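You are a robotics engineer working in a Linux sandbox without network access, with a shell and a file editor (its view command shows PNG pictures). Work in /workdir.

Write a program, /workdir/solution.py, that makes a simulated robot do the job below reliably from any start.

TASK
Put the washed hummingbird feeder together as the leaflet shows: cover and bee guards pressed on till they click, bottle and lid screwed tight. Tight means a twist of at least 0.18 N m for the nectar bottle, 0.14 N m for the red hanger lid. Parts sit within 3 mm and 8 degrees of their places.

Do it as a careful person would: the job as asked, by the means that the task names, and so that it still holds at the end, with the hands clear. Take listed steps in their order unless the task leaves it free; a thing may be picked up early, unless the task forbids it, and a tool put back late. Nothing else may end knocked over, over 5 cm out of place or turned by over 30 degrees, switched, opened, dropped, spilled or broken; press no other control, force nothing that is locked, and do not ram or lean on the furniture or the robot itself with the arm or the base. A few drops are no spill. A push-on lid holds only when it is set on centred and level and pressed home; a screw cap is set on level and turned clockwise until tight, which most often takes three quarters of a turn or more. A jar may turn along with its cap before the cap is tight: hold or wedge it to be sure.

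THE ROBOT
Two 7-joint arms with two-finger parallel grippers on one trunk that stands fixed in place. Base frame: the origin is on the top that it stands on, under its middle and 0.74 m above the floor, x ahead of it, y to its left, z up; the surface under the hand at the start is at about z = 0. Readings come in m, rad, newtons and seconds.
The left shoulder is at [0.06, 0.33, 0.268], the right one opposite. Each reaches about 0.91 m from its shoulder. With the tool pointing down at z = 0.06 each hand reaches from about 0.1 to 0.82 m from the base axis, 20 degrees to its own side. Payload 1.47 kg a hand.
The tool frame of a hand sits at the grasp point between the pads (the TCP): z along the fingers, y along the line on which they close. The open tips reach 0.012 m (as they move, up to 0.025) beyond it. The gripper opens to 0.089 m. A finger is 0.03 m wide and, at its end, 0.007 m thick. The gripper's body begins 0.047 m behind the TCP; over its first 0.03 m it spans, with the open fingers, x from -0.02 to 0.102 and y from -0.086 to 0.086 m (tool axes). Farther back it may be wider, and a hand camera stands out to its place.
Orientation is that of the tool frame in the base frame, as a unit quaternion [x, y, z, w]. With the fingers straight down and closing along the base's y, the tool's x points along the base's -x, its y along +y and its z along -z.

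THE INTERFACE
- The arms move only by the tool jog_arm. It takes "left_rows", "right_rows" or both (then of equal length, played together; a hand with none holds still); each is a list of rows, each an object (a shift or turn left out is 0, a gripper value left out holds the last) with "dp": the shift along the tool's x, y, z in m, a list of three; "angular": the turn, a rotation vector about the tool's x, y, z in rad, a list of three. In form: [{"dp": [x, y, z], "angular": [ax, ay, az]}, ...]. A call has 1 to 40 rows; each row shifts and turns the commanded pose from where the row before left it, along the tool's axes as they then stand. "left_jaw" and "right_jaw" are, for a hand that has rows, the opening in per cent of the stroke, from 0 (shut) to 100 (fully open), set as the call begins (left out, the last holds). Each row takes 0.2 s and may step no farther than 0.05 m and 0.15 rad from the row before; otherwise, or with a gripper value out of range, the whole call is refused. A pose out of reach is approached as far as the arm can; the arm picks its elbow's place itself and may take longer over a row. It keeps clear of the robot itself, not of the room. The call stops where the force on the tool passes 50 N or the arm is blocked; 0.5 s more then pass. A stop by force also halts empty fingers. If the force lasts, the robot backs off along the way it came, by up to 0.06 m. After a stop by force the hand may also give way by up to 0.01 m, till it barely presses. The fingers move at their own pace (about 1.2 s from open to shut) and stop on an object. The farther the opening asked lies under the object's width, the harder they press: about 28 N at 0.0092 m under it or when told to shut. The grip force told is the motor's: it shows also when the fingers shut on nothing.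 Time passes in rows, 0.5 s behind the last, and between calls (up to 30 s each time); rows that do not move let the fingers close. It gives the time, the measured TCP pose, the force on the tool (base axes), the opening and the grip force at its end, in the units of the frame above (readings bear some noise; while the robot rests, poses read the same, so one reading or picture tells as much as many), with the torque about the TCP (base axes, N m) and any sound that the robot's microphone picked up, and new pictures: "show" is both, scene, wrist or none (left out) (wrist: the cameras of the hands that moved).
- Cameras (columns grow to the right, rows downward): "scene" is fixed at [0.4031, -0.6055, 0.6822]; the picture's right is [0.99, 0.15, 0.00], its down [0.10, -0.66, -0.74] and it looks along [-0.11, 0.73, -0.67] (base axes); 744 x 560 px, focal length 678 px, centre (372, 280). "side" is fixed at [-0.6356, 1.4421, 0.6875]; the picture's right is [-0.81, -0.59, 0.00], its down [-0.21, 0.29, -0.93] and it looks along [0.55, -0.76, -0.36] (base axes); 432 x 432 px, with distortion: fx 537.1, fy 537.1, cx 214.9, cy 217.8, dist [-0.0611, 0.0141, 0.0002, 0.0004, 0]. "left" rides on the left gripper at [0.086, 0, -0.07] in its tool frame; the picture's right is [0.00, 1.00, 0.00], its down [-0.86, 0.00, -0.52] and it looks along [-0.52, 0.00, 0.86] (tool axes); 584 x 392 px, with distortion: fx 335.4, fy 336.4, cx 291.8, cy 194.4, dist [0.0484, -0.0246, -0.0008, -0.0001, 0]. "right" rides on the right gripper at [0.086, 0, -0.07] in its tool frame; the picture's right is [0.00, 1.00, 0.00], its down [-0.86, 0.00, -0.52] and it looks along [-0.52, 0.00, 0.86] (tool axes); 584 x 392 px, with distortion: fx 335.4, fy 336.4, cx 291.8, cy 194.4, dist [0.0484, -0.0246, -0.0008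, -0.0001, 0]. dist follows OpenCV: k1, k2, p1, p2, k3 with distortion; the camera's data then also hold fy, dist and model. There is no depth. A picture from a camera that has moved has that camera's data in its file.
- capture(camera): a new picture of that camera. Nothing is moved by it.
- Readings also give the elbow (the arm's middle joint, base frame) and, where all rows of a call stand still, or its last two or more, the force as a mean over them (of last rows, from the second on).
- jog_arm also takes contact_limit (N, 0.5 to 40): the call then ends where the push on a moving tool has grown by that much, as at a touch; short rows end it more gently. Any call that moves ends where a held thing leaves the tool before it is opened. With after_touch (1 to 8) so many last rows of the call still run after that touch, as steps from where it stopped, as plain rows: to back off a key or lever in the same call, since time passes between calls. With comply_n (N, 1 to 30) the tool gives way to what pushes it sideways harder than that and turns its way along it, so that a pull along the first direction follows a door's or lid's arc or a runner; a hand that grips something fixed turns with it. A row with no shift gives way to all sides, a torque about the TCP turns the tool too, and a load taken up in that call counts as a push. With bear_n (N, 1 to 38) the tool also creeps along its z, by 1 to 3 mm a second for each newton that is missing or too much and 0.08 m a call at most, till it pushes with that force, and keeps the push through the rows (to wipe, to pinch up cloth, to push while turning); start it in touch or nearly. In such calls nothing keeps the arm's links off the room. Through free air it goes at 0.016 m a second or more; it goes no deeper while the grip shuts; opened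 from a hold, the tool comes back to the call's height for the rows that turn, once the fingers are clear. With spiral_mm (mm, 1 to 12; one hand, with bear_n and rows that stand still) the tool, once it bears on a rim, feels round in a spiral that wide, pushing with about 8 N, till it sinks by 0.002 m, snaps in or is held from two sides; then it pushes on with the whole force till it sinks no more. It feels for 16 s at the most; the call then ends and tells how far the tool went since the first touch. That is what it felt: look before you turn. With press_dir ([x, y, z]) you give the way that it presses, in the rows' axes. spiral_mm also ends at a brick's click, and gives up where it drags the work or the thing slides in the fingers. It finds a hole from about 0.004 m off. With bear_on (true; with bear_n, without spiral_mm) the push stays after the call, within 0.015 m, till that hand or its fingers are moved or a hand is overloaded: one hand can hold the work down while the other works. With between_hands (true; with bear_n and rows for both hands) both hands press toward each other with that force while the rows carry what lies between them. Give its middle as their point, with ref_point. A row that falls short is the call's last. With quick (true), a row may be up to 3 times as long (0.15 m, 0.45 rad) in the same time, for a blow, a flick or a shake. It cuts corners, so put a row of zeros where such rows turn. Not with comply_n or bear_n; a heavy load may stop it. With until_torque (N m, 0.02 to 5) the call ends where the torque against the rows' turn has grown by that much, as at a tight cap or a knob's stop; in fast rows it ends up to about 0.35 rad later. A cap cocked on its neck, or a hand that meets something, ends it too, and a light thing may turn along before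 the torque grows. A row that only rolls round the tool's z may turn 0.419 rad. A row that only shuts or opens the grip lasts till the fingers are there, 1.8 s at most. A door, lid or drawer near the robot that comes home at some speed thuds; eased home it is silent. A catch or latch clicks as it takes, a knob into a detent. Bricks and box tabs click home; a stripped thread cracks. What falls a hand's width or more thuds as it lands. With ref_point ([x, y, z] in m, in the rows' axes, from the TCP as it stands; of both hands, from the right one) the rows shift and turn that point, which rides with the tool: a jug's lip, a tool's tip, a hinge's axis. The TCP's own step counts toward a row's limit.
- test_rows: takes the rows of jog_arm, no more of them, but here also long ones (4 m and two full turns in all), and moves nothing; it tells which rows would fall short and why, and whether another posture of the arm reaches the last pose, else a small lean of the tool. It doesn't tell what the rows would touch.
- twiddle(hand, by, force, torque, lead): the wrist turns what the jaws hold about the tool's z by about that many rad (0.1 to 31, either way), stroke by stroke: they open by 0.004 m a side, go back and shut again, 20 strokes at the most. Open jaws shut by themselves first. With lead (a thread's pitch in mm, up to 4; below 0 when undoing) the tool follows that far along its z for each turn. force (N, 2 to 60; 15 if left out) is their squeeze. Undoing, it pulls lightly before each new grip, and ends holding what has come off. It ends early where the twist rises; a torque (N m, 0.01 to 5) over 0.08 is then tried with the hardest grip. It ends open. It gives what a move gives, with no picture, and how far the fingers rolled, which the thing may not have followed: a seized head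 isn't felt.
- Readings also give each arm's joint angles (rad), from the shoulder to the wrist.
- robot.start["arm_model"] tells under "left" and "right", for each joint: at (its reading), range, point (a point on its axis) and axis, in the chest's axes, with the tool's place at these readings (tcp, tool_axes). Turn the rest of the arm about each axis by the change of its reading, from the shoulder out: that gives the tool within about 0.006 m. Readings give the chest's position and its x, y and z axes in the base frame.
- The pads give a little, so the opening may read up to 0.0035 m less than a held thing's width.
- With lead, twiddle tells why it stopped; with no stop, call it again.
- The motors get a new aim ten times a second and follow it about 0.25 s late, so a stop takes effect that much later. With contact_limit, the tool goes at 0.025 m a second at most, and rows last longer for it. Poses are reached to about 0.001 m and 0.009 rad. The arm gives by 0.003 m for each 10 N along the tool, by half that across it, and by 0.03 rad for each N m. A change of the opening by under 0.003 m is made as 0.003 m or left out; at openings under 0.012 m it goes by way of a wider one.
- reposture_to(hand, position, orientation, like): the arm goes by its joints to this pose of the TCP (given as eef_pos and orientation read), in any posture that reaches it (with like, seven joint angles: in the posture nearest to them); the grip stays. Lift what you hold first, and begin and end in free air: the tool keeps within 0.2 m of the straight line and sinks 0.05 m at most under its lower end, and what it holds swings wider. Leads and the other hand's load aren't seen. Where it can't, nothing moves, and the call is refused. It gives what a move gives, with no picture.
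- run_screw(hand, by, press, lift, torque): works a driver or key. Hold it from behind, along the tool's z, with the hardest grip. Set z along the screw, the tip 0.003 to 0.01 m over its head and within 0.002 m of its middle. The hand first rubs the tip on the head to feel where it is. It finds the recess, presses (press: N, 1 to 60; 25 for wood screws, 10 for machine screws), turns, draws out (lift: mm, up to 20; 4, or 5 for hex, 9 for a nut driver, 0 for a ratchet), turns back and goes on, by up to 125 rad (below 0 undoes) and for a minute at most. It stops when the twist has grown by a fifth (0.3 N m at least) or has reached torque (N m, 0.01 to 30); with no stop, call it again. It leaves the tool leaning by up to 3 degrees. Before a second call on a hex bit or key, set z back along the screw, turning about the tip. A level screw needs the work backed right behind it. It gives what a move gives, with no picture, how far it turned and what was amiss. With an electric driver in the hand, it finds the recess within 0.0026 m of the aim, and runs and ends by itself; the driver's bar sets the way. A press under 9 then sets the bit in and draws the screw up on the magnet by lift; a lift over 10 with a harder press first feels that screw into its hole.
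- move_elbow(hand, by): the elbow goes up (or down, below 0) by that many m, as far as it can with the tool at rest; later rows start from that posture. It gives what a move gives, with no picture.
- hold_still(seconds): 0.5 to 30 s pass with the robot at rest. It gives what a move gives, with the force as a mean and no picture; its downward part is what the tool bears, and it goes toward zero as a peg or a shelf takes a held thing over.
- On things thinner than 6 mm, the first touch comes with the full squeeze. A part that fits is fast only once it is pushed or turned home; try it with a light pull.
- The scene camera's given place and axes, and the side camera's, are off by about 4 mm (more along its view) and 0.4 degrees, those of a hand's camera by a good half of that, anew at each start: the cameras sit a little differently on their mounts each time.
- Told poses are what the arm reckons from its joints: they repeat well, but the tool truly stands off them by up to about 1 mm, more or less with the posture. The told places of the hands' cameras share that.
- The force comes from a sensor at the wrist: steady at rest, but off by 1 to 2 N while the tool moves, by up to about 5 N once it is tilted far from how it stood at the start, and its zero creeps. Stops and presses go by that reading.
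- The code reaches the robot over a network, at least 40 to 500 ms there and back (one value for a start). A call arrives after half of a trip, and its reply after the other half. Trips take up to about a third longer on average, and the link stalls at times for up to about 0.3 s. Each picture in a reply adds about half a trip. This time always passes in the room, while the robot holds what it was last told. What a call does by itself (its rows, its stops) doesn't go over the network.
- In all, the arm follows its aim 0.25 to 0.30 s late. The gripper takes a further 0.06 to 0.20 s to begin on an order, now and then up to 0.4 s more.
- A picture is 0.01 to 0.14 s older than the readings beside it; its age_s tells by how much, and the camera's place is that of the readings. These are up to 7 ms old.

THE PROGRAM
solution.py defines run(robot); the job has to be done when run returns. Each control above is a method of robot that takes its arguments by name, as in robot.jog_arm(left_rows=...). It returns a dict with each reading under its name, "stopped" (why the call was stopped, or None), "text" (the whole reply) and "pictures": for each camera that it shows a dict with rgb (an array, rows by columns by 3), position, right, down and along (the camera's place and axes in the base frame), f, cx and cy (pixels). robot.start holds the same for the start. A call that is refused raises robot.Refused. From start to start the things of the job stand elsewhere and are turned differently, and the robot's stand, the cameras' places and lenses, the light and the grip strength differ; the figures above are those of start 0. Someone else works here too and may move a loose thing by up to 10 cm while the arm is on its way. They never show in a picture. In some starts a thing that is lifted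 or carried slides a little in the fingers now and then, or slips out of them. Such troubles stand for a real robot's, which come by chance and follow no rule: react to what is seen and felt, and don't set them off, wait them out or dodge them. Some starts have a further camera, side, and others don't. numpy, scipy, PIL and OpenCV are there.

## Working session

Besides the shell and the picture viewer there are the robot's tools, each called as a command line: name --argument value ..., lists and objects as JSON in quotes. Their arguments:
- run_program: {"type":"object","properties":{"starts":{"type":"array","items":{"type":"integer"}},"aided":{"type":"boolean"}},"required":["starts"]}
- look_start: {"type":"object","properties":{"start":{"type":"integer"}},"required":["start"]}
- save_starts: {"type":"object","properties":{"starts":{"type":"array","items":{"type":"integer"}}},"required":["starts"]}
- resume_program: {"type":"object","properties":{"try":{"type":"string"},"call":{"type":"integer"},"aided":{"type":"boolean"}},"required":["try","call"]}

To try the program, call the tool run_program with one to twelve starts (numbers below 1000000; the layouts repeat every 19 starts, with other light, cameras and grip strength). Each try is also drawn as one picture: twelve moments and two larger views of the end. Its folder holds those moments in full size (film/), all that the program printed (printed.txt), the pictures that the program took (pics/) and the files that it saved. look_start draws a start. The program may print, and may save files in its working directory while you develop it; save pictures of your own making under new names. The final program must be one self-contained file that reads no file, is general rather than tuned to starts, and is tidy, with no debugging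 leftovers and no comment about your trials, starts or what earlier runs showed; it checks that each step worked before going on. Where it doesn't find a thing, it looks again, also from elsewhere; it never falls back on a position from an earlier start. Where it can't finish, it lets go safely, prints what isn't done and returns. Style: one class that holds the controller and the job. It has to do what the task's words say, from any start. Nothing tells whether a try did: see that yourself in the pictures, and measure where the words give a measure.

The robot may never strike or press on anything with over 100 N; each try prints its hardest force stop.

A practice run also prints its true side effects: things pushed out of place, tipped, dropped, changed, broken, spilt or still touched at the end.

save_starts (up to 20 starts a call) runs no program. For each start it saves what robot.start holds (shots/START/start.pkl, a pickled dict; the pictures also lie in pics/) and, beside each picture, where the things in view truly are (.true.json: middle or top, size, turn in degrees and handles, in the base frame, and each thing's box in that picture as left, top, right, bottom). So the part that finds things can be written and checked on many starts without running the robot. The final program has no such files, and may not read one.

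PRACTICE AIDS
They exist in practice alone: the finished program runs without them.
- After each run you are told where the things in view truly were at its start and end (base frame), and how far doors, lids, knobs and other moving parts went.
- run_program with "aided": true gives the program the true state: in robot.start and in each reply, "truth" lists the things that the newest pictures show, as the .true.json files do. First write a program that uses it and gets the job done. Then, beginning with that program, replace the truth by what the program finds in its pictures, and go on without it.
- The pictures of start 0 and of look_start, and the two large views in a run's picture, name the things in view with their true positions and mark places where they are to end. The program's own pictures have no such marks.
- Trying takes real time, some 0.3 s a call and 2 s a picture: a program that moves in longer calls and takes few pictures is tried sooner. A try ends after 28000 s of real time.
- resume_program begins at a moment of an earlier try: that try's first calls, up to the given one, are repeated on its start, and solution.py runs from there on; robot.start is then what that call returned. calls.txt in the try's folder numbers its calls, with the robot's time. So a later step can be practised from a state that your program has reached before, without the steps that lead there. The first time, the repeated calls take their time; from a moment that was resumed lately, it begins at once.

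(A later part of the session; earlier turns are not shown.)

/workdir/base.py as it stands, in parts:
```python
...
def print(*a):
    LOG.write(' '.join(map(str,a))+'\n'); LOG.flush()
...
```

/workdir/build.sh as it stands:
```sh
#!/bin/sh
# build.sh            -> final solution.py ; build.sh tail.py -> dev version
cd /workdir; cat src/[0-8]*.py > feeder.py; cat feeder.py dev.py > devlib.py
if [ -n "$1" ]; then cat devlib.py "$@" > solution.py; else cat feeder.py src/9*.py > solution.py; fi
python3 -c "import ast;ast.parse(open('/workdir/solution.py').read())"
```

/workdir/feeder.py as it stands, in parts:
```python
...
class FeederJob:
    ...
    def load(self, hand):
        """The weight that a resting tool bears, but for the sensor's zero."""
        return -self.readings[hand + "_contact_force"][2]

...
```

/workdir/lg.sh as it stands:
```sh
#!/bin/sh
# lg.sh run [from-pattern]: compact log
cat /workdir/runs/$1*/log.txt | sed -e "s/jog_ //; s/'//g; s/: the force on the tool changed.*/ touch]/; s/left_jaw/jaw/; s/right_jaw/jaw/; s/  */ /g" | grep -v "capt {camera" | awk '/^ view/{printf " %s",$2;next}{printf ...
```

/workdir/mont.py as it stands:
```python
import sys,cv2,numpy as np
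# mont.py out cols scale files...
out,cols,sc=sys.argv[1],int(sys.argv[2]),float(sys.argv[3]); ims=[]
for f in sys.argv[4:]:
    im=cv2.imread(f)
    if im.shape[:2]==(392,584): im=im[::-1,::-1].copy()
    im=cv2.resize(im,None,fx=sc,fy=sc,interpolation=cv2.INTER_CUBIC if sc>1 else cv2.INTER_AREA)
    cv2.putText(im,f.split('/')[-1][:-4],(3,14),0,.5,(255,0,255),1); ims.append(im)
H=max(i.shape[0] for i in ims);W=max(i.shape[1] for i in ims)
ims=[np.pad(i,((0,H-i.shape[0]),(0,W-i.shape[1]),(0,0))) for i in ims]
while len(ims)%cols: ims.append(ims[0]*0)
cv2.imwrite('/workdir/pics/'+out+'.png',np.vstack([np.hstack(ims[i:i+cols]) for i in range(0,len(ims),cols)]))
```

run_program --starts '[705,707,711,406,322,208,613,316]' --aided true

```text
start 705: the program ran to its end; ended at 1270 s after 640 calls; force stops 0; side effects: none; picture: runs/055_start705/film.png
truly, at the start (base frame, m): nectar basin middle [0.421, 0.306, 0.015], turned -14.0 degrees; green perch ring middle [0.195, 0.51, 0.006], turned 58.0 degrees; white feeder flower middle [0.371, 0.546, 0.006], turned 93.0 degrees; white feeder flower middle [0.426, 0.499, 0.006], turned 132.0 degrees; white feeder flower middle [0.449, 0.437, 0.006], turned -66.0 degrees; white feeder flower middle [0.209, 0.126, 0.006], turned -45.0 degrees; black seal ring middle [0.278, 0.026, 0.003], turned 8.0 degrees; red basin cover middle [0.394, 0.009, 0.016], turned 88.0 degrees; yellow bee guard middle [0.242, 0.204, 0.007], turned -93.0 degrees; yellow bee guard middle [0.422, 0.183, 0.007], turned -85.0 degrees; yellow bee guard middle [0.286, 0.151, 0.007], turned 90.0 degrees; yellow bee guard middle [0.506, 0.158, 0.007], turned -10.0 degrees; nectar bottle middle [0.294, -0.184, 0.028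], turned 101.0 degrees; red hanger lid middle [0.184, -0.131, 0.018], turned -136.0 degrees; leaflet middle [0.698, 0.3, 0.133], turned -90.0 degrees
truly, at the end (base frame, m): nectar basin middle [0.462, 0.306, 0.015], turned -19.0 degrees; green perch ring middle [0.462, 0.306, 0.01], turned 62.0 degrees; white feeder flower middle [0.424, 0.293, 0.04], turned 162.0 degrees; white feeder flower middle [0.45, 0.345, 0.04], turned 36.0 degrees; white feeder flower middle [0.502, 0.318, 0.04], turned -18.0 degrees; white feeder flower middle [0.475, 0.267, 0.04], turned -144.0 degrees; black seal ring middle [0.463, 0.306, 0.037], turned 49.0 degrees; red basin cover middle [0.462, 0.306, 0.038], turned 63.0 degrees; yellow bee guard middle [0.475, 0.267, 0.053], turned -94.0 degrees; yellow bee guard middle [0.501, 0.319, 0.053], turned -7.0 degrees; yellow bee guard middle [0.424, 0.293, 0.053], turned 168.0 degrees; yellow bee guard middle [0.45, 0.345, 0.053], turned 69.0 degrees; nectar bottle middle [0.462, 0.306, 0.096], turned 27.0 degrees; red hanger lid middle [0.462, 0.306, 0.16], turned 160.0 degrees
Setback in placing perch 1 of 1: the perch has moved
Setback in placing perch 1 of 1: the perch is no longer where it was
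Setback in placing cover 1 of 1: the cover slipped out of the left hand
Setback in placing lid 1 of 1: the lid slipped out of the left hand
The feeder is put together.

start 707: the program ran to its end; ended at 1015 s after 576 calls; force stops 0; side effects: none; picture: runs/055_start707/film.png
truly, at the start (base frame, m): nectar basin middle [0.596, -0.001, 0.015], turned 108.0 degrees; green perch ring middle [0.314, -0.174, 0.006], turned -141.0 degrees; white feeder flower middle [0.545, 0.134, 0.006], turned 114.0 degrees; white feeder flower middle [0.405, 0.099, 0.006], turned 175.0 degrees; white feeder flower middle [0.161, 0.039, 0.006], turned -53.0 degrees; white feeder flower middle [0.45, 0.016, 0.006], turned -84.0 degrees; black seal ring middle [0.691, 0.12, 0.003], turned 23.0 degrees; red basin cover middle [0.82, -0.113, 0.016], turned 114.0 degrees; yellow bee guard middle [0.72, 0.061, 0.007], turned 23.0 degrees; yellow bee guard middle [0.701, 0.196, 0.007], turned 1.0 degrees; yellow bee guard middle [0.507, 0.229, 0.007], turned 10.0 degrees; yellow bee guard middle [0.488, 0.188, 0.007], turned 65.0 degrees; nectar bottle middle [0.787, -0.275, 0.028], turned 31.0 degrees; red hanger lid middle [0.861, 0.08, 0.018], turned -97.0 degrees; leaflet middle [0.508, 0.378, 0.133], turned -2.0 degrees
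truly, at the end (base frame, m): nectar basin middle [0.62, -0.025, 0.015], turned 96.0 degrees; green perch ring middle [0.619, -0.024, 0.01], turned -155.0 degrees; white feeder flower middle [0.635, 0.013, 0.04], turned 68.0 degrees; white feeder flower middle [0.582, -0.009, 0.04], turned -130.0 degrees; white feeder flower middle [0.604, -0.062, 0.04], turned -149.0 degrees; white feeder flower middle [0.658, -0.04, 0.04], turned -167.0 degrees; black seal ring middle [0.62, -0.025, 0.037], turned 41.0 degrees; red basin cover middle [0.62, -0.025, 0.038], turned 113.0 degrees; yellow bee guard middle [0.658, -0.04, 0.053], turned 90.0 degrees; yellow bee guard middle [0.582, -0.009, 0.053], turned -62.0 degrees; yellow bee guard middle [0.604, -0.063, 0.053], turned 76.0 degrees; yellow bee guard middle [0.635, 0.013, 0.053], turned 132.0 degrees; nectar bottle middle [0.62, -0.025, 0.096], turned 87.0 degrees; red hanger lid middle [0.62, -0.025, 0.16], turned -135.0 degrees; leaflet middle [0.508, 0.378, 0.133], turned -2.0 degrees
Setback in placing guard 3 of 4: the guard is no longer where it was
The feeder is put together.

start 711: the program ran to its end; ended at 1370 s after 630 calls; force stops 0; side effects: none; picture: runs/055_start711/film.png
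truly, at the start (base frame, m): nectar basin middle [0.36, 0.25, 0.015], turned -90.0 degrees; green perch ring middle [0.2, 0.485, 0.006], turned -100.0 degrees; white feeder flower middle [0.416, 0.361, 0.006], turned 168.0 degrees; white feeder flower middle [0.449, 0.552, 0.006], turned 27.0 degrees; white feeder flower middle [0.252, 0.289, 0.006], turned -174.0 degrees; white feeder flower middle [0.402, 0.473, 0.006], turned -70.0 degrees; black seal ring middle [0.297, -0.094, 0.003], turned 36.0 degrees; red basin cover middle [0.316, 0.09, 0.016], turned -119.0 degrees; yellow bee guard middle [0.473, 0.302, 0.007], turned -84.0 degrees; yellow bee guard middle [0.522, 0.034, 0.007], turned 37.0 degrees; yellow bee guard middle [0.131, 0.091, 0.007], turned 93.0 degrees; yellow bee guard middle [0.496, 0.249, 0.007], turned 145.0 degrees; nectar bottle middle [0.404, -0.112, 0.028], turned 168.0 degrees; red hanger lid middle [0.144, -0.022, 0.018], turned -30.0 degrees; leaflet middle [0.692, 0.203, 0.133], turned -92.0 degrees
truly, at the end (base frame, m): nectar basin middle [0.384, 0.276, 0.015], turned -92.0 degrees; green perch ring middle [0.384, 0.276, 0.01], turned -100.0 degrees; white feeder flower middle [0.418, 0.299, 0.04], turned 143.0 degrees; white feeder flower middle [0.407, 0.242, 0.04], turned -57.0 degrees; white feeder flower middle [0.361, 0.309, 0.04], turned 88.0 degrees; white feeder flower middle [0.35, 0.253, 0.04], turned -1.0 degrees; black seal ring middle [0.383, 0.276, 0.037], turned -25.0 degrees; red basin cover middle [0.384, 0.276, 0.038], turned -101.0 degrees; yellow bee guard middle [0.418, 0.299, 0.053], turned -173.0 degrees; yellow bee guard middle [0.35, 0.253, 0.053], turned 116.0 degrees; yellow bee guard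 middle [0.407, 0.242, 0.053], turned 127.0 degrees; yellow bee guard middle [0.361, 0.31, 0.053], turned 46.0 degrees; nectar bottle middle [0.384, 0.276, 0.096], turned 9.0 degrees; red hanger lid middle [0.384, 0.276, 0.16], turned -18.0 degrees
Setback in placing flower 4 of 4: the flower is no longer where it was
Setback in placing lid 1 of 1: the lid slipped out of the left hand
Setback in placing lid 1 of 1: the lid is out of reach
The feeder is put together.

start 406: the program ran to its end; ended at 1122 s after 663 calls; force stops 0; side effects: none; picture: runs/055_start406/film.png
truly, at the start (base frame, m): nectar basin middle [0.295, -0.093, 0.015], turned 129.0 degrees; green perch ring middle [0.22, 0.143, 0.006], turned -158.0 degrees; white feeder flower middle [0.509, 0.096, 0.006], turned -161.0 degrees; white feeder flower middle [0.434, 0.15, 0.006], turned 137.0 degrees; white feeder flower middle [0.55, -0.008, 0.006], turned -43.0 degrees; white feeder flower middle [0.225, -0.221, 0.006], turned 93.0 degrees; black seal ring middle [0.325, -0.543, 0.003], turned 83.0 degrees; red basin cover middle [0.469, -0.253, 0.016], turned -81.0 degrees; yellow bee guard middle [0.543, -0.359, 0.007], turned 38.0 degrees; yellow bee guard middle [0.316, -0.214, 0.007], turned -11.0 degrees; yellow bee guard middle [0.57, -0.133, 0.007], turned -172.0 degrees; yellow bee guard middle [0.495, -0.506, 0.007], turned 161.0 degrees; nectar bottle middle [0.444, -0.043, 0.028], turned -78.0 degrees; red hanger lid middle [0.314, -0.4, 0.018], turned 116.0 degrees; leaflet middle [0.721, -0.12, 0.133], turned -86.0 degrees
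truly, at the end (base frame, m): nectar basin middle [0.323, -0.069, 0.015], turned 124.0 degrees; green perch ring middle [0.322, -0.07, 0.01], turned -165.0 degrees; white feeder flower middle [0.301, -0.104, 0.04], turned -85.0 degrees; white feeder flower middle [0.287, -0.048, 0.04], turned 40.0 degrees; white feeder flower middle [0.344, -0.034, 0.04], turned -121.0 degrees; white feeder flower middle [0.358, -0.09, 0.04], turned 77.0 degrees; black seal ring middle [0.322, -0.069, 0.037], turned 118.0 degrees; red basin cover middle [0.323, -0.069, 0.038], turned -76.0 degrees; yellow bee guard middle [0.288, -0.048, 0.053], turned -37.0 degrees; yellow bee guard middle [0.358, -0.09, 0.053], turned 79.0 degrees; yellow bee guard middle [0.302, -0.104, 0.053], turned 176.0 degrees; nectar bottle middle [0.323, -0.069, 0.096], turned -97.0 degrees; red hanger lid middle [0.323, -0.069, 0.16], turned 114.0 degrees
Setback in placing guard 4 of 4: the guard slipped out of the right hand
Setback in placing guard 4 of 4: the guard is no longer where it was
Setback in placing guard 4 of 4: the guard slipped out of the right hand
The feeder is put together.

start 322: the program ran to its end; ended at 1076 s after 615 calls; force stops 0; side effects: none; picture: runs/055_start322/film.png
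truly, at the start (base frame, m): nectar basin middle [0.287, 0.285, 0.015], turned -115.0 degrees; green perch ring middle [0.509, 0.361, 0.006], turned -124.0 degrees; white feeder flower middle [0.337, -0.013, 0.006], turned 19.0 degrees; white feeder flower middle [0.252, 0.042, 0.006], turned 19.0 degrees; white feeder flower middle [0.541, 0.088, 0.006], turned 141.0 degrees; white feeder flower middle [0.512, -0.073, 0.006], turned -86.0 degrees; black seal ring middle [0.336, -0.137, 0.003], turned 178.0 degrees; red basin cover middle [0.235, -0.162, 0.016], turned -1.0 degrees; yellow bee guard middle [0.455, 0.206, 0.007], turned 49.0 degrees; yellow bee guard middle [0.367, -0.322, 0.007], turned -80.0 degrees; yellow bee guard middle [0.465, -0.082, 0.007], turned 9.0 degrees; yellow bee guard middle [0.084, -0.245, 0.007], turned -125.0 degrees; nectar bottle middle [0.45, -0.206, 0.028], turned 10.0 degrees; red hanger lid middle [0.468, -0.346, 0.018], turned -109.0 degrees; leaflet middle [0.719, 0.0, 0.133], turned -90.0 degrees
truly, at the end (base frame, m): nectar basin middle [0.356, 0.199, 0.015], turned -137.0 degrees; green perch ring middle [0.356, 0.2, 0.01], turned -143.0 degrees; white feeder flower middle [0.361, 0.24, 0.04], turned 83.0 degrees; white feeder flower middle [0.397, 0.195, 0.04], turned -42.0 degrees; white feeder flower middle [0.315, 0.204, 0.04], turned 29.0 degrees; white feeder flower middle [0.351, 0.159, 0.04], turned -25.0 degrees; black seal ring middle [0.356, 0.199, 0.037], turned 114.0 degrees; red basin cover middle [0.356, 0.199, 0.038], turned -52.0 degrees; yellow bee guard middle [0.397, 0.195, 0.053], turned 88.0 degrees; yellow bee guard middle [0.351, 0.159, 0.053], turned -102.0 degrees; yellow bee guard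 middle [0.36, 0.24, 0.053], turned -99.0 degrees; yellow bee guard middle [0.315, 0.204, 0.053], turned 169.0 degrees; nectar bottle middle [0.356, 0.199, 0.096], turned -21.0 degrees; red hanger lid middle [0.356, 0.2, 0.16], turned -124.0 degrees
Setback in placing cover 1 of 1: the fingers did not get hold of the cover
The feeder is put together.

start 208: the program ran to its end; ended at 3204 s after 1157 calls; force stops 0; side effects: none; picture: runs/055_start208/film.png
truly, at the start (base frame, m): nectar basin middle [0.287, 0.285, 0.015], turned -115.0 degrees; green perch ring middle [0.509, 0.361, 0.006], turned -124.0 degrees; white feeder flower middle [0.337, -0.013, 0.006], turned 19.0 degrees; white feeder flower middle [0.252, 0.042, 0.006], turned 19.0 degrees; white feeder flower middle [0.541, 0.088, 0.006], turned 141.0 degrees; white feeder flower middle [0.512, -0.073, 0.006], turned -86.0 degrees; black seal ring middle [0.336, -0.137, 0.003], turned 178.0 degrees; red basin cover middle [0.235, -0.162, 0.016], turned -1.0 degrees; yellow bee guard middle [0.455, 0.206, 0.007], turned 49.0 degrees; yellow bee guard middle [0.367, -0.322, 0.007], turned -80.0 degrees; yellow bee guard middle [0.465, -0.082, 0.007], turned 9.0 degrees; yellow bee guard middle [0.084, -0.245, 0.007], turned -125.0 degrees; nectar bottle middle [0.45, -0.206, 0.028], turned 10.0 degrees; red hanger lid middle [0.468, -0.346, 0.018], turned -109.0 degrees; leaflet middle [0.719, 0.0, 0.133], turned -90.0 degrees
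truly, at the end (base frame, m): nectar basin middle [0.32, 0.2, 0.015], turned -115.0 degrees; green perch ring middle [0.32, 0.2, 0.017], turned -121.0 degrees; white feeder flower middle [0.337, -0.013, 0.006], turned 19.0 degrees; white feeder flower middle [0.252, 0.042, 0.006], turned 19.0 degrees; white feeder flower middle [0.541, 0.088, 0.006], turned 141.0 degrees; white feeder flower middle [0.512, -0.073, 0.006], turned -86.0 degrees; black seal ring middle [0.336, -0.137, 0.003], turned 178.0 degrees; red basin cover middle [0.235, -0.162, 0.016], turned -1.0 degrees; yellow bee guard middle [0.455, 0.206, 0.007], turned 49.0 degrees; yellow bee guard middle [0.367, -0.322, 0.007], turned -80.0 degrees; yellow bee guard middle [0.465, -0.082, 0.007], turned 9.0 degrees; yellow bee guard middle [0.084, -0.245, 0.007], turned -125.0 degrees; nectar bottle middle [0.45, -0.206, 0.028], turned 10.0 degrees; red hanger lid middle [0.468, -0.346, 0.018], turned -109.0 degrees
Setback in placing perch 1 of 1: the perch does not sit in its place
Setback in placing perch 1 of 1: the perch is out of reach
Setback in placing perch 1 of 1: the perch is out of reach
Setback in placing perch 1 of 1: the perch is out of reach
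Setback in placing perch 1 of 1: the perch is out of reach
Setback in placing perch 1 of 1: the perch is out of reach
Setback in placing perch 1 of 1: the perch is out of reach
Setback in placing perch 1 of 1: the perch is out of reach
Setback in placing perch 1 of 1: the perch is out of reach
DEV TIME LIMIT

start 613: the program ran to its end; ended at 2563 s after 1416 calls; force stops 0; side effects: none; picture: runs/055_start613/film.png
truly, at the start (base frame, m): nectar basin middle [0.344, 0.062, 0.015], turned 15.0 degrees; green perch ring middle [0.291, 0.26, 0.006], turned -78.0 degrees; white feeder flower middle [0.435, 0.485, 0.006], turned 21.0 degrees; white feeder flower middle [0.476, -0.05, 0.006], turned 33.0 degrees; white feeder flower middle [0.565, 0.153, 0.006], turned 150.0 degrees; white feeder flower middle [0.562, -0.126, 0.006], turned 32.0 degrees; black seal ring middle [0.235, -0.192, 0.003], turned 6.0 degrees; red basin cover middle [0.376, -0.101, 0.016], turned -89.0 degrees; yellow bee guard middle [0.377, -0.235, 0.007], turned -51.0 degrees; yellow bee guard middle [0.492, 0.207, 0.007], turned 87.0 degrees; yellow bee guard middle [0.273, -0.332, 0.007], turned -17.0 degrees; yellow bee guard middle [0.465, -0.001, 0.007], turned -160.0 degrees; nectar bottle middle [0.064, -0.145, 0.028], turned 75.0 degrees; red hanger lid middle [0.443, -0.229, 0.018], turned -32.0 degrees; leaflet middle [0.712, 0.108, 0.133], turned -92.0 degrees
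truly, at the end (base frame, m): nectar basin middle [0.398, 0.221, 0.015], turned 40.0 degrees; green perch ring middle [0.399, 0.222, 0.01], turned -50.0 degrees; white feeder flower middle [0.399, 0.18, 0.04], turned 124.0 degrees; white feeder flower middle [0.44, 0.222, 0.04], turned 110.0 degrees; white feeder flower middle [0.399, 0.262, 0.04], turned 88.0 degrees; white feeder flower middle [0.358, 0.221, 0.04], turned 145.0 degrees; black seal ring middle [0.397, 0.223, 0.048], turned 52.0 degrees; red basin cover middle [0.398, 0.221, 0.038], turned -45.0 degrees; yellow bee guard middle [0.357, 0.221, 0.053], turned -32.0 degrees; yellow bee guard middle [0.398, 0.262, 0.053], turned 28.0 degrees; yellow bee guard middle [0.399, 0.18, 0.053], turned -32.0 degrees; yellow bee guard middle [0.439, 0.221, 0.053], turned 140.0 degrees; nectar bottle middle [0.064, -0.145, 0.028], turned 75.0 degrees; red hanger lid middle [0.443, -0.229, 0.018], turned -32.0 degrees
Setback in placing flower 4 of 4: the flower has slid in the fingers
Setback in placing flower 4 of 4: the flower has slid in the fingers
Setback in placing guard 3 of 4: the guard slipped out of the right hand
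Setback in placing seal 1 of 1: the fingers did not get hold of the seal
Setback in placing seal 1 of 1: the seal does not sit in its place
Setback in placing seal 1 of 1: no seal is to be seen
Setback in placing seal 1 of 1: no seal is to be seen
Setback in placing seal 1 of 1: no seal is to be seen
Not done: placing seal 1 of 1, placing bottle 1 of 1, screwing the bottle tight, placing lid 1 of 1, screwing the lid tight

start 316: the program ran to its end; ended at 1273 s after 599 calls; force stops 0; side effects: none; picture: runs/055_start316/film.png
truly, at the start (base frame, m): nectar basin middle [0.387, 0.323, 0.015], turned -172.0 degrees; green perch ring middle [0.14, 0.492, 0.006], turned 78.0 degrees; white feeder flower middle [0.439, 0.517, 0.006], turned 22.0 degrees; white feeder flower middle [0.394, 0.575, 0.006], turned 121.0 degrees; white feeder flower middle [0.46, 0.462, 0.006], turned -167.0 degrees; white feeder flower middle [0.338, 0.208, 0.006], turned -151.0 degrees; black seal ring middle [0.082, -0.046, 0.003], turned 142.0 degrees; red basin cover middle [0.272, 0.074, 0.016], turned -105.0 degrees; yellow bee guard middle [0.29, 0.305, 0.007], turned 122.0 degrees; yellow bee guard middle [0.204, 0.235, 0.007], turned 59.0 degrees; yellow bee guard middle [0.487, 0.287, 0.007], turned -120.0 degrees; yellow bee guard middle [0.45, 0.05, 0.007], turned 177.0 degrees; nectar bottle middle [0.463, -0.065, 0.028], turned -135.0 degrees; red hanger lid middle [0.218, -0.173, 0.018], turned -148.0 degrees; leaflet middle [0.653, 0.289, 0.133], turned -97.0 degrees
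truly, at the end (base frame, m): nectar basin middle [0.44, 0.367, 0.015], turned -173.0 degrees; green perch ring middle [0.44, 0.367, 0.01], turned 75.0 degrees; white feeder flower middle [0.42, 0.402, 0.04], turned -61.0 degrees; white feeder flower middle [0.46, 0.331, 0.04], turned -169.0 degrees; white feeder flower middle [0.476, 0.386, 0.04], turned 173.0 degrees; white feeder flower middle [0.404, 0.347, 0.04], turned -79.0 degrees; black seal ring middle [0.44, 0.367, 0.037], turned 88.0 degrees; red basin cover middle [0.44, 0.367, 0.038], turned -106.0 degrees; yellow bee guard middle [0.42, 0.402, 0.053], turned -164.0 degrees; yellow bee guard middle [0.404, 0.347, 0.053], turned -6.0 degrees; yellow bee guard middle [0.476, 0.387, 0.053], turned -45.0 degrees; yellow bee guard middle [0.46, 0.331, 0.053], turned -107.0 degrees; nectar bottle middle [0.44, 0.367, 0.096], turned -18.0 degrees; red hanger lid middle [0.44, 0.367, 0.16], turned -156.0 degrees
Setback in placing basin 1 of 1: the basin has moved
The feeder is put together.
```

```bash
cd /workdir && ./build.sh; cat ev.sh; W=175 ./ev.sh 055_start208 "does not sit" 26 10 | cut -c1-175
```

```text
#!/bin/sh
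# ev.sh run pattern [before] [after] [max] : log around the first matches
W=${W:-200} /workdir/lg.sh $1 | sed -e 's/ F\[[^]]*\] T\[[^]]*\]//' | grep -m${5:-1} -B${3:-8} -A${4:-4} -E "$2"
56 t116 repo l [384.1 339. 167.8] yaw65 z[2.7 6.4] gap5.2/26.5 q[ 0.45 -0.49 -0.4 2.66 -0.38 0.94 1.44] 
57 t117 repo l [365.4 322.4 162. ] yaw65 z[3.1 6.2] gap5.2/26.7 q[ 0.64 -0.61 -0.54 2.72 -0.5 0.98 1.6 ] 
58 t118 repo l [346.1 303.8 150.1] yaw65 z[2.9 5. ] gap5.2/26.7 q[ 0.76 -0.69 -0.61 2.78 -0.56 1. 1.72] 
59 t119 repo l [324.6 282.4 134.4] yaw64 z[2.6 3.2] gap5.2/26.9 q[ 0.91 -0.78 -0.72 2.84 -0.66 1.03 1.85] 
60 t120 repo l [299.7 255.7 115.9] yaw62 z[1.7 1.8] gap5.2/26.8 q[ 1.08 -0.88 -0.82 2.9 -0.76 1.05 1.99] 
61 t121 repo l [269.8 228.3 96.6] yaw60 z[0.2 0.1] gap5.2/25.9 q[ 1.25 -0.97 -0.94 2.96 -0.86 1.08 2.13] 
62 t122 l [269.8 228.5 96.4] yaw60 z[0.2 0.1] gap5.2/26.7  v022
 inhand perch d [ 0.1 -0. 0.1] [-0. -0. 0.] q0.65 seen0.37
 hold perch [321.1 201.1 64.8] r[ 0.1 -0.2 0.3] true-own [-1.1 -1.1 -2.8] yaw -122.0 tilt 0
 feeder basin [321.5 200.8 0. ] r[-0. -0. -0.] true-own [-1.5 -0.8 0. ] yaw -115.0 tilt 0
63 t125 l [270.1 229.1 69.7] yaw60 z[0.3 0. ] gap5.2/26.3 
64 t127 {contact_limit: 2.5} l [270.6 228.4 55. ] yaw60 z[0.3 0. ] gap5.2/26.4 ["stopped in row 10 (left hand) touch]
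65 t129 {jaw: 15.75} l [270.6 228.4 54.9] yaw60 z[0.3 0. ] gap14.0/0.2 
 attach perch [321.5 200.8 3.5] r[0. 0. 0.3] true-own [-1.5 -0.8 -6.5] yaw -121.0 tilt 6
66 t131 l [270.9 228.1 142.5] yaw60 z[0.3 0. ] gap14.0/0.1 
67 t132 {jaw: 100.0} l [271.1 228.1 142.5] yaw60 z[0.3 0. ] gap88.8/0.1 
68 t134 l [271.1 228.1 142.5] yaw60 z[0.3 0. ] gap88.8/0.0  v023
 feeder perch [321.9 200.5 3.5] r[0. 0. 0.3] true-own [-1.9 -0.5 -6.5] yaw -121.0 tilt 6
 NOT SEATED perch
69 t136 l [271. 228.1 172.1] yaw60 z[0.3 0. ] gap88.8/0.0  v024
 feeder perch [321.8 200.7 3.5] r[0. 0. 0.3] true-own [-1.8 -0.7 -6.5] yaw -121.0 tilt 6
 NOT SEATED perch
70 t139 l [271. 228. 201.8] yaw60 z[0.3 0. ] gap88.8/0.1  v025
 feeder perch [321.9 200.6 3.5] r[0. 0. 0.3] true-own [-1.9 -0.6 -6.5] yaw -121.0 tilt 6
 NOT SEATED perch
 FORGET perch [321.9 200.6 3.5] r[0. 0. 0.3]
## Setback in placing perch 1 of 1: the perch does not sit in its place
71 t142 {jaw: 38.25} r [ 225.1 -615.9 300.1] yaw-83 z[-0.1 -0.1] gap34.1/0.0  v026
 NEW true perch v026 None [324.2 204.3 5. ] q0.66 s0.70 c16 blur20
 NEW FALSE flower v026 None [ 506.4 -198.9 5. ] q0.71 s1.00 c66 blur20
73 t147 repo l [296.7 217.1 345.9] yaw-26 z[ 25.8 -12.5] gap88.8/0.0 q[ 0.44 -1.24 0. 2.72 0.01 1.14 -0.01] 
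74 t149 l [296.7 217.1 345.7] yaw-25 z[ 25.7 -12.5] gap88.8/0.0  v027 v028
76 t154 repo l [296.3 217.2 396. ] yaw-25 z[ 25.8 -12.5] gap88.8/0.1 q[ 0.44 -1.17 0. 2.55 0.01 1.24 -0.01] 
77 t156 repo l [241.9 423.2 343.8] yaw-25 z[10.5 -5. ] gap88.8/0.0 q[-0.33 -1.08 -0.18 2.5 -0. 1.58 -0.86] 
78 t157 repo l [ 79.3 462.2 322.4] yaw-28 z[ 10.7 -18.8] gap88.8/0.1 q[-1.07 -1. -0.36 2.45 -0.01 1.92 -1.69] 
79 t159 repo l [ 0.1 361.7 336.3] yaw-28 z[ 35.8 -18.8] gap88.8/0.1 q[-1.83 -0.93 -0.55 2.41 0. 2.26 -2.51] 
80 t160 l [ -0.1 361.7 336.4] yaw-28 z[ 35.7 -19.2] gap88.8/0.0  v029
```

```bash
cd /workdir && W=175 ./ev.sh 055_start613 "does not sit" 42 2 | cut -c1-175
```

```text
562 t982 l [ 236. -193.1 41. ] yaw0 z[0. 0.] gap45.3/0.0 
563 t984 {contact_limit: 6} l [ 235.9 -193.2 26.5] yaw0 z[0. 0.] gap45.3/0.0 
564 t985 {jaw: 0.0} l [ 236.4 -193.3 27.2] yaw0 z[0. 0.] gap15.6/28.3 
565 t987 l [ 236.4 -193.3 27.2] yaw0 z[0. 0.] gap15.6/28.1  v165
566 t988 l [ 235.9 -193.2 47.4] yaw0 z[0. 0.] gap15.6/27.6 
567 t990 l [ 235.9 -192.7 86.9] yaw0 z[0. 0.] gap15.6/27.7  v166
 inhand seal steady 0.06
 hold seal [ 235.7 -192.7 59.7] r[ 0.1 0. -0. ] true-own [-0.7 -0.3 -0.7] yaw 10.0 tilt 0
568 t991 repo l [ 260.3 -166.1 92.9] yaw2 z[-0. 0.1] gap15.6/28.2 q[ 1.17 0.38 0.02 1.95 -0.01 0.81 1.24] 
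569 t992 repo l [ 283.5 -135.9 98.9] yaw5 z[0.2 0.1] gap15.6/27.6 q[ 1.13 0.32 0. 2.03 -0. 0.8 1.21] 
570 t992 repo l [ 302.6 -105.3 103. ] yaw7 z[0.2 0.2] gap15.6/28.0 q[ 1.09 0.26 -0.02 2.1 0. 0.79 1.19] 
571 t993 repo l [318.5 -74.4 107.7] yaw10 z[0.2 0.2] gap15.6/27.5 q[ 1.05 0.2 -0.05 2.17 0. 0.78 1.17] 
572 t994 repo l [331.7 -42.2 110.9] yaw13 z[0.3 0.2] gap15.6/27.5 q[ 1.01 0.13 -0.07 2.24 0.01 0.76 1.16] 
573 t995 repo l [341.4 -10.6 112.8] yaw15 z[0.2 0.1] gap15.6/27.9 q[ 0.98 0.08 -0.1 2.31 0. 0.75 1.14] 
574 t996 repo l [348. 22.8 113. ] yaw18 z[0. 0.] gap15.6/27.6 q[ 0.94 0.01 -0.12 2.39 0. 0.74 1.12] 
575 t997 repo l [351.5 54.4 113.2] yaw20 z[ 0.1 -0.1] gap15.6/27.9 q[ 0.91 -0.05 -0.15 2.46 -0.01 0.73 1.12] 
576 t998 l [351.4 54. 113.1] yaw20 z[0.1 0. ] gap15.6/28.1  v167
 inhand seal steady 0.07
 hold seal [351.2 53.9 85.9] r[ 0. -0.1 20.3] true-own [-1.2 0.1 0.1] yaw 31.0 tilt 0
 feeder cover [351.5 53.7 22. ] r[ 0. 0. -24.8] true-own [-0.5 0.3 -0. ] yaw -70.0 tilt 0
 FORGET seal [ 236.2 -192.7 0. ] r[0. 0. 0.]
 attach seal [351.5 53.7 35. ] r[0. 0. 0.] true-own [-1.5 0.3 51. ] yaw 31.0 tilt 0
577 t1000 {jaw: 0.0} l [351.6 53.3 86. ] yaw20 z[0.1 0. ] gap0.0/22.7 
578 t1001 l [351.3 53.7 99.6] yaw20 z[ 0.2 -0.1] gap0.0/22.7 
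579 t1005 {contact_limit: 5} l [351.6 53.6 78.2] yaw20 z[0.1 0. ] gap0.0/22.1 ["stopped in row 16 (left hand) touch]
580 t1006 l [351. 54.4 96. ] yaw20 z[0.1 0. ] gap0.0/22.5 
581 t1008 l [351.8 53.3 100.1] yaw-37 z[ 0.1 -0. ] gap0.0/23.2 
582 t1012 {contact_limit: 5} l [352.4 53. 78.5] yaw-37 z[ 0.1 -0. ] gap0.0/22.5 ["stopped in row 15 (left hand) touch]
583 t1013 l [351.2 53.6 96.6] yaw-37 z[ 0.1 -0. ] gap0.0/22.9 
584 t1014 {jaw: 40.49} l [351.3 53.6 97.6] yaw-37 z[ 0.2 -0.2] gap36.1/0.1 
585 t1015 l [351.7 53.3 144.7] yaw-37 z[ 0.1 -0. ] gap36.1/0.0 
586 t1017 {jaw: 100.0} l [352. 52.9 144.9] yaw-37 z[ 0.2 -0.2] gap88.3/0.1 
587 t1018 l [352. 52.8 144.9] yaw-37 z[-0. 0.4] gap88.3/0.1  v168
 feeder cover [351.6 52.6 22. ] r[ 0. 0. -24.7] true-own [-0.6 1.4 -0. ] yaw -70.0 tilt 0
 NOT SEATED seal
588 t1020 l [351.8 53.3 174.7] yaw-37 z[-0. 0.4] gap88.3/0.0  v169
 feeder cover [351.8 52.6 22. ] r[ 0. 0. -24.7] true-own [-0.8 1.4 -0. ] yaw -70.0 tilt 0
 NOT SEATED seal
589 t1022 l [352.4 53.5 204.8] yaw-37 z[-0. 0.4] gap88.3/0.1  v170
 feeder cover [351.8 52.3 22. ] r[ 0. 0. -24.8] true-own [-0.8 1.7 -0. ] yaw -70.0 tilt 0
 NOT SEATED seal
 FORGET seal [351.8 52.3 35. ] r[0. 0. 0.]
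## Setback in placing seal 1 of 1: the seal does not sit in its place v171
591 t1025 repo l [327.2 90.9 355.7] yaw-42 z[ 21.4 -19.2] gap88.3/0.0 q[ 0.72 -0.83 0.01 2.55 0.01 0.9 -0.01] 
592 t1026 l [327.4 90.6 355.8] yaw-42 z[ 21.4 -19.1] gap88.3/0.1  v172 v173
```

View /workdir/runs/055_start406/film.png

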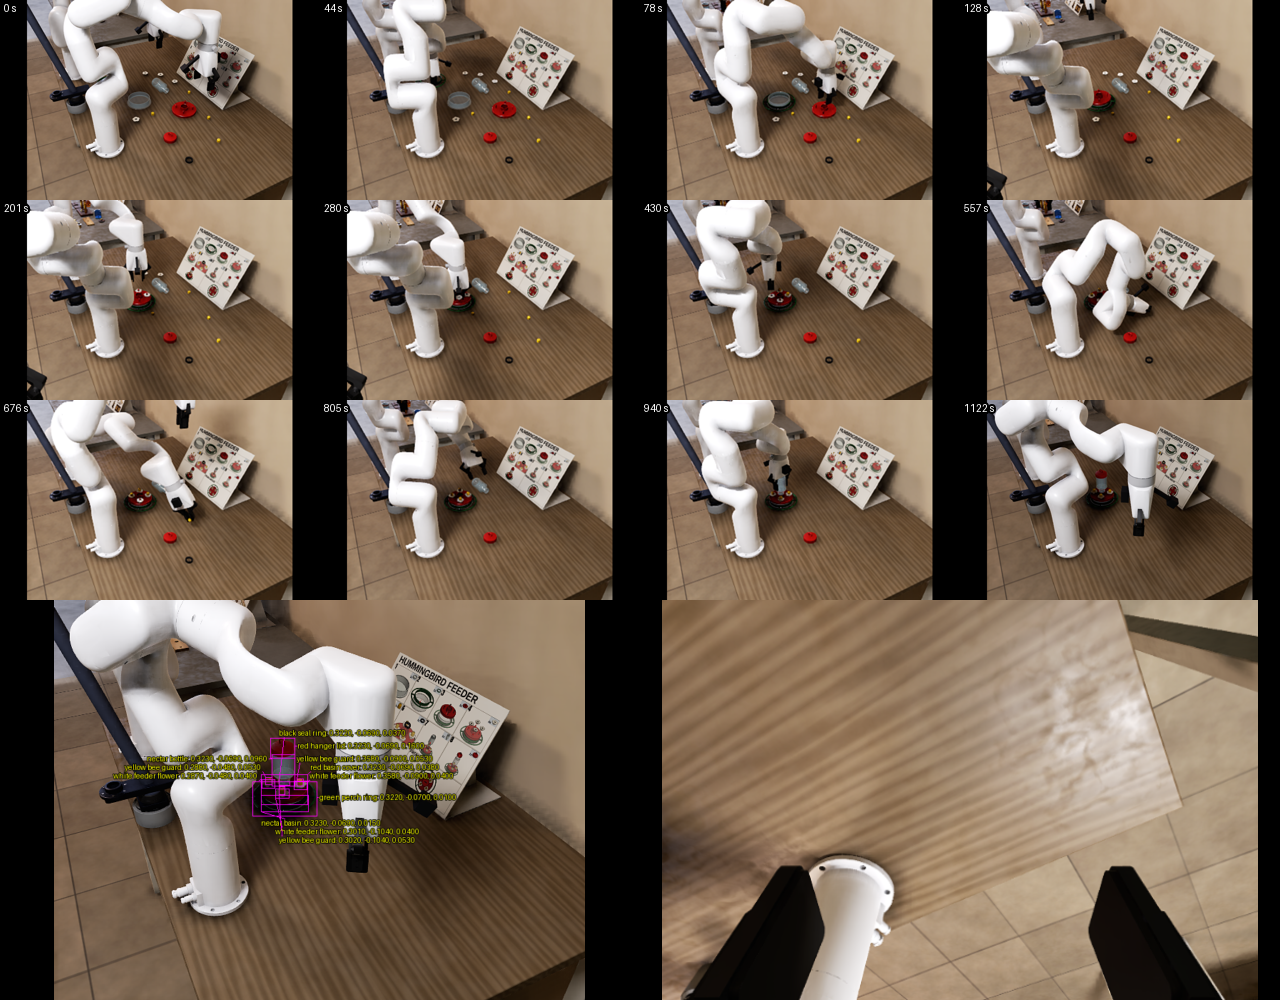

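```bash
cd /workdir && grep "attach guard" runs/055_start406/log.txt | cut -c1-140; grep -c snap runs/055_start406/log.txt; A=runs/055_start208; B=runs/055_start613; python3 mont.py f55 3 0.8 $A/v022.png $A/v023.png $A/v025.png $B/v167.png $B/v168.png $B/v170.png; python3 - <<'E'
import pickle
for f,k in (('runs/055_start208/v025.pkl','perch'),('runs/055_start613/v169.pkl','seal')):
    d=pickle.load(open(f,'rb')); print([{a:b for a,b in t.items() if a!='box'} for t in d['truth'] if k in t['name']])
E
```

```text
   attach guard [ 334.9 -104.1   45.4] r[ 0.   0.  85.3] true-own [ 0.1 -0.9  1.6] yaw 90.0 tilt 0
   attach guard [312.4 -54.5  45.4] r[  0.    0.  -65.6] true-own [ 0.6 -0.5  1.6] yaw 122.0 tilt 0
   attach guard [261.3 -79.9  45.4] r[  0.    0.  -66.5] true-own [-0.3 -0.1  1.6] yaw -27.0 tilt 0
   attach guard [ 285.9 -130.9   45.4] r[ 0.   0.  68.6] true-own [ 0.1 -0.1  1.6] yaw -174.0 tilt 0
5
[{'name': 'green perch ring', 'centre': [0.32, 0.2, 0.017], 'size': [0.171, 0.171, 0.015], 'yaw': -121.0, 'tilt': 6, 'foot_top_z': [-0.003, 0.037]}]
[{'name': 'black seal ring', 'centre': [0.352, 0.05, 0.049], 'size': [0.031, 0.031, 0.006], 'yaw': 18.0, 'tilt': 90, 'foot_top_z': [0.03, 0.068]}]
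```

View /workdir/pics/f55.png

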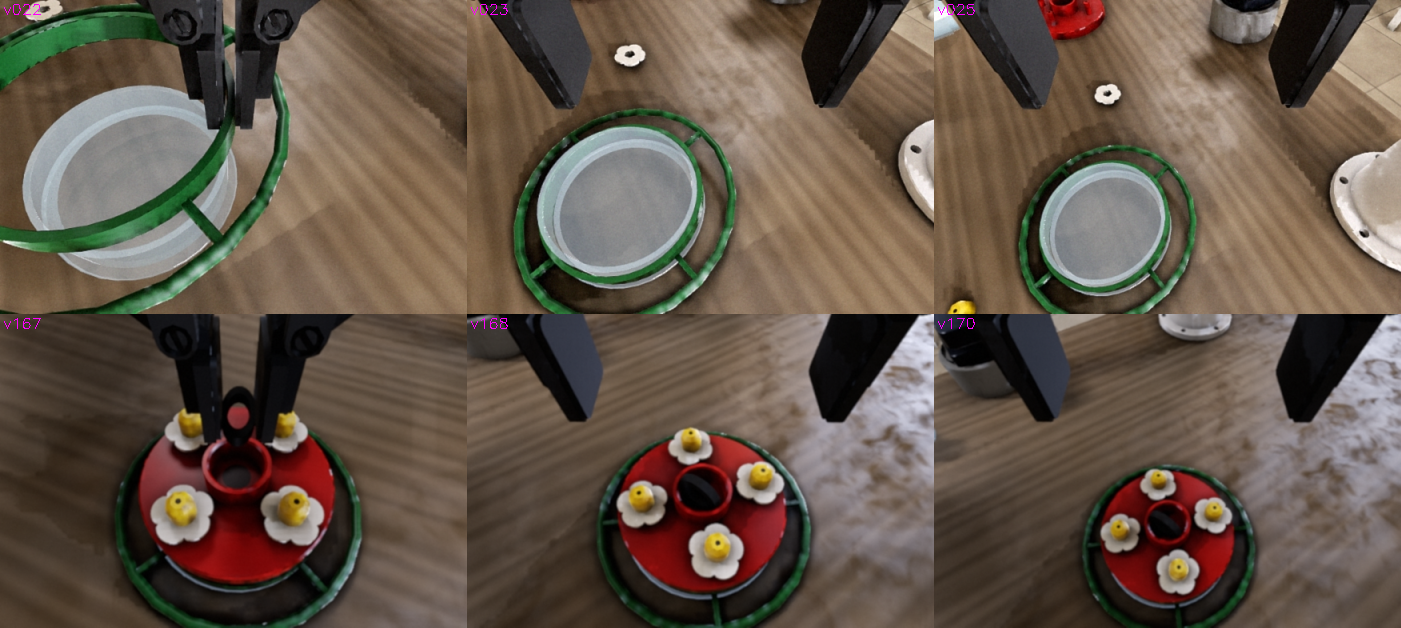

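```bash
cd /workdir
cat xi.py | cut -c1-220; grep -n "def open_look" -A14 solution.py
```

```text
import json
class Inj(Run):
    drops = []; stop_after = None
    def steps_left(self):
        s = super().steps_left()
        if self.stop_after and len(self.fitted(self.stop_after)) == COUNT[self.stop_after]: return []
        return s
    def shed(self, d):
        log('## SHED', d); super().shed(d); self.tell(*[k for k in COUNT if k in self.missed], 'cover')
    def bring(self, part, port):
        if not (self.drops and self.drops[0][0] == part.kind): return super().bring(part, port)
        kind, r, ang, *z = self.drops.pop(0)
        hand, seat = self.holder(part), SEATS[part.kind]
        feeder = [o for o in self.parts if o.fitted]
        off = r * 1e-3 * level(azimuth(self.seat(port) - self.seat() if port is not None else self.feeder()[1][:, 0]) + ang * DEGREE) + self.seat() - self.seat(port)
        plan = self.choose(self.plans([(0, hand, [(t[0] + off + (seat.over + (z[0] * 1e-3 if z else 0)) * UP, t[1])]) for t in self.settings(part, port)], seat.open, feeder))
        self.travel(plan); self.jog(hand, plan.poses[0])
        log('## DROP', kind, r, ang, mm(self.seat()))
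        self.robot.jog_arm(**{hand + '_rows': [dict(dp=[0, 0, 0])], hand + '_jaw': min(100, (part.grip.width + .014) / STROKE * 100)})
        self.robot.jog_arm(**{hand + '_rows': [dict(dp=[0, 0, 0])] * 4}); self.n += 2
        self.tell(kind)
        self.jog(hand, gap=0)
        raise Setback('drop did not register')
def run(robot):
    cfg = json.load(open('/workdir/inj.json')); t0 = time.process_time()
    if 'arm_model' in robot.start and robot.start['time'] < 1:
        j = Inj(robot); j.truth = robot.start.get('truth')
        L = [t for t in j.truth if t['name'] == 'leaflet'][0]['centre']
        c = min(cfg['starts'], key=lambda c: apart(c['leaflet'], L))
    else:
        S = [(c, pickle.load(open('/workdir/runs/' + c['state'] + '.pkl', 'rb'))) for c in cfg['resumes']]
        c, d = min(S, key=lambda s: abs(s[1]['readings']['time'] - robot.start['time']))
        j = Inj.__new__(Inj); j.barred = {h: [] for h in HANDS}; j.grips_tried = []
        vars(j).update(d); j.robot = robot; j.numbers = count(1000); j.readings.update(robot.start); j.aims = {}
        j.recover()
    j.drops, j.stop_after = c['drops'], c.get('stop')
    try: j.run()
    except SystemExit: print('DEV TIME LIMIT')
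    except Exception: log(traceback.format_exc()); raise
    finally: log('cpu', time.process_time() - t0)
1161:    def open_look(self, hand, pose=None):
1162-        """Take a picture, with an empty hand wide open; its fingers then show how the camera sits."""
1163-        if self.held[hand]:
1164-            return self.look(hand, pose)
1165-        if self.gap(hand) < STROKE - 0.003:
1166-            self.jog(hand, gap=STROKE)
1167-        view = self.look(hand, pose)
1168-        self.adjust_mount(view)
1169-        return view
1170-
1171-    def adjust_mount(self, view):
1172-        """Work out anew how a camera sits on its hand, from this picture and the best earlier ones."""
1173-        mount, quality = self.calibrate(view)
1174-        known = self.calibrations[view.hand]
1175-        known.append((quality, *mount[0], *turn_between(MOUNT[1], mount[1])))
```

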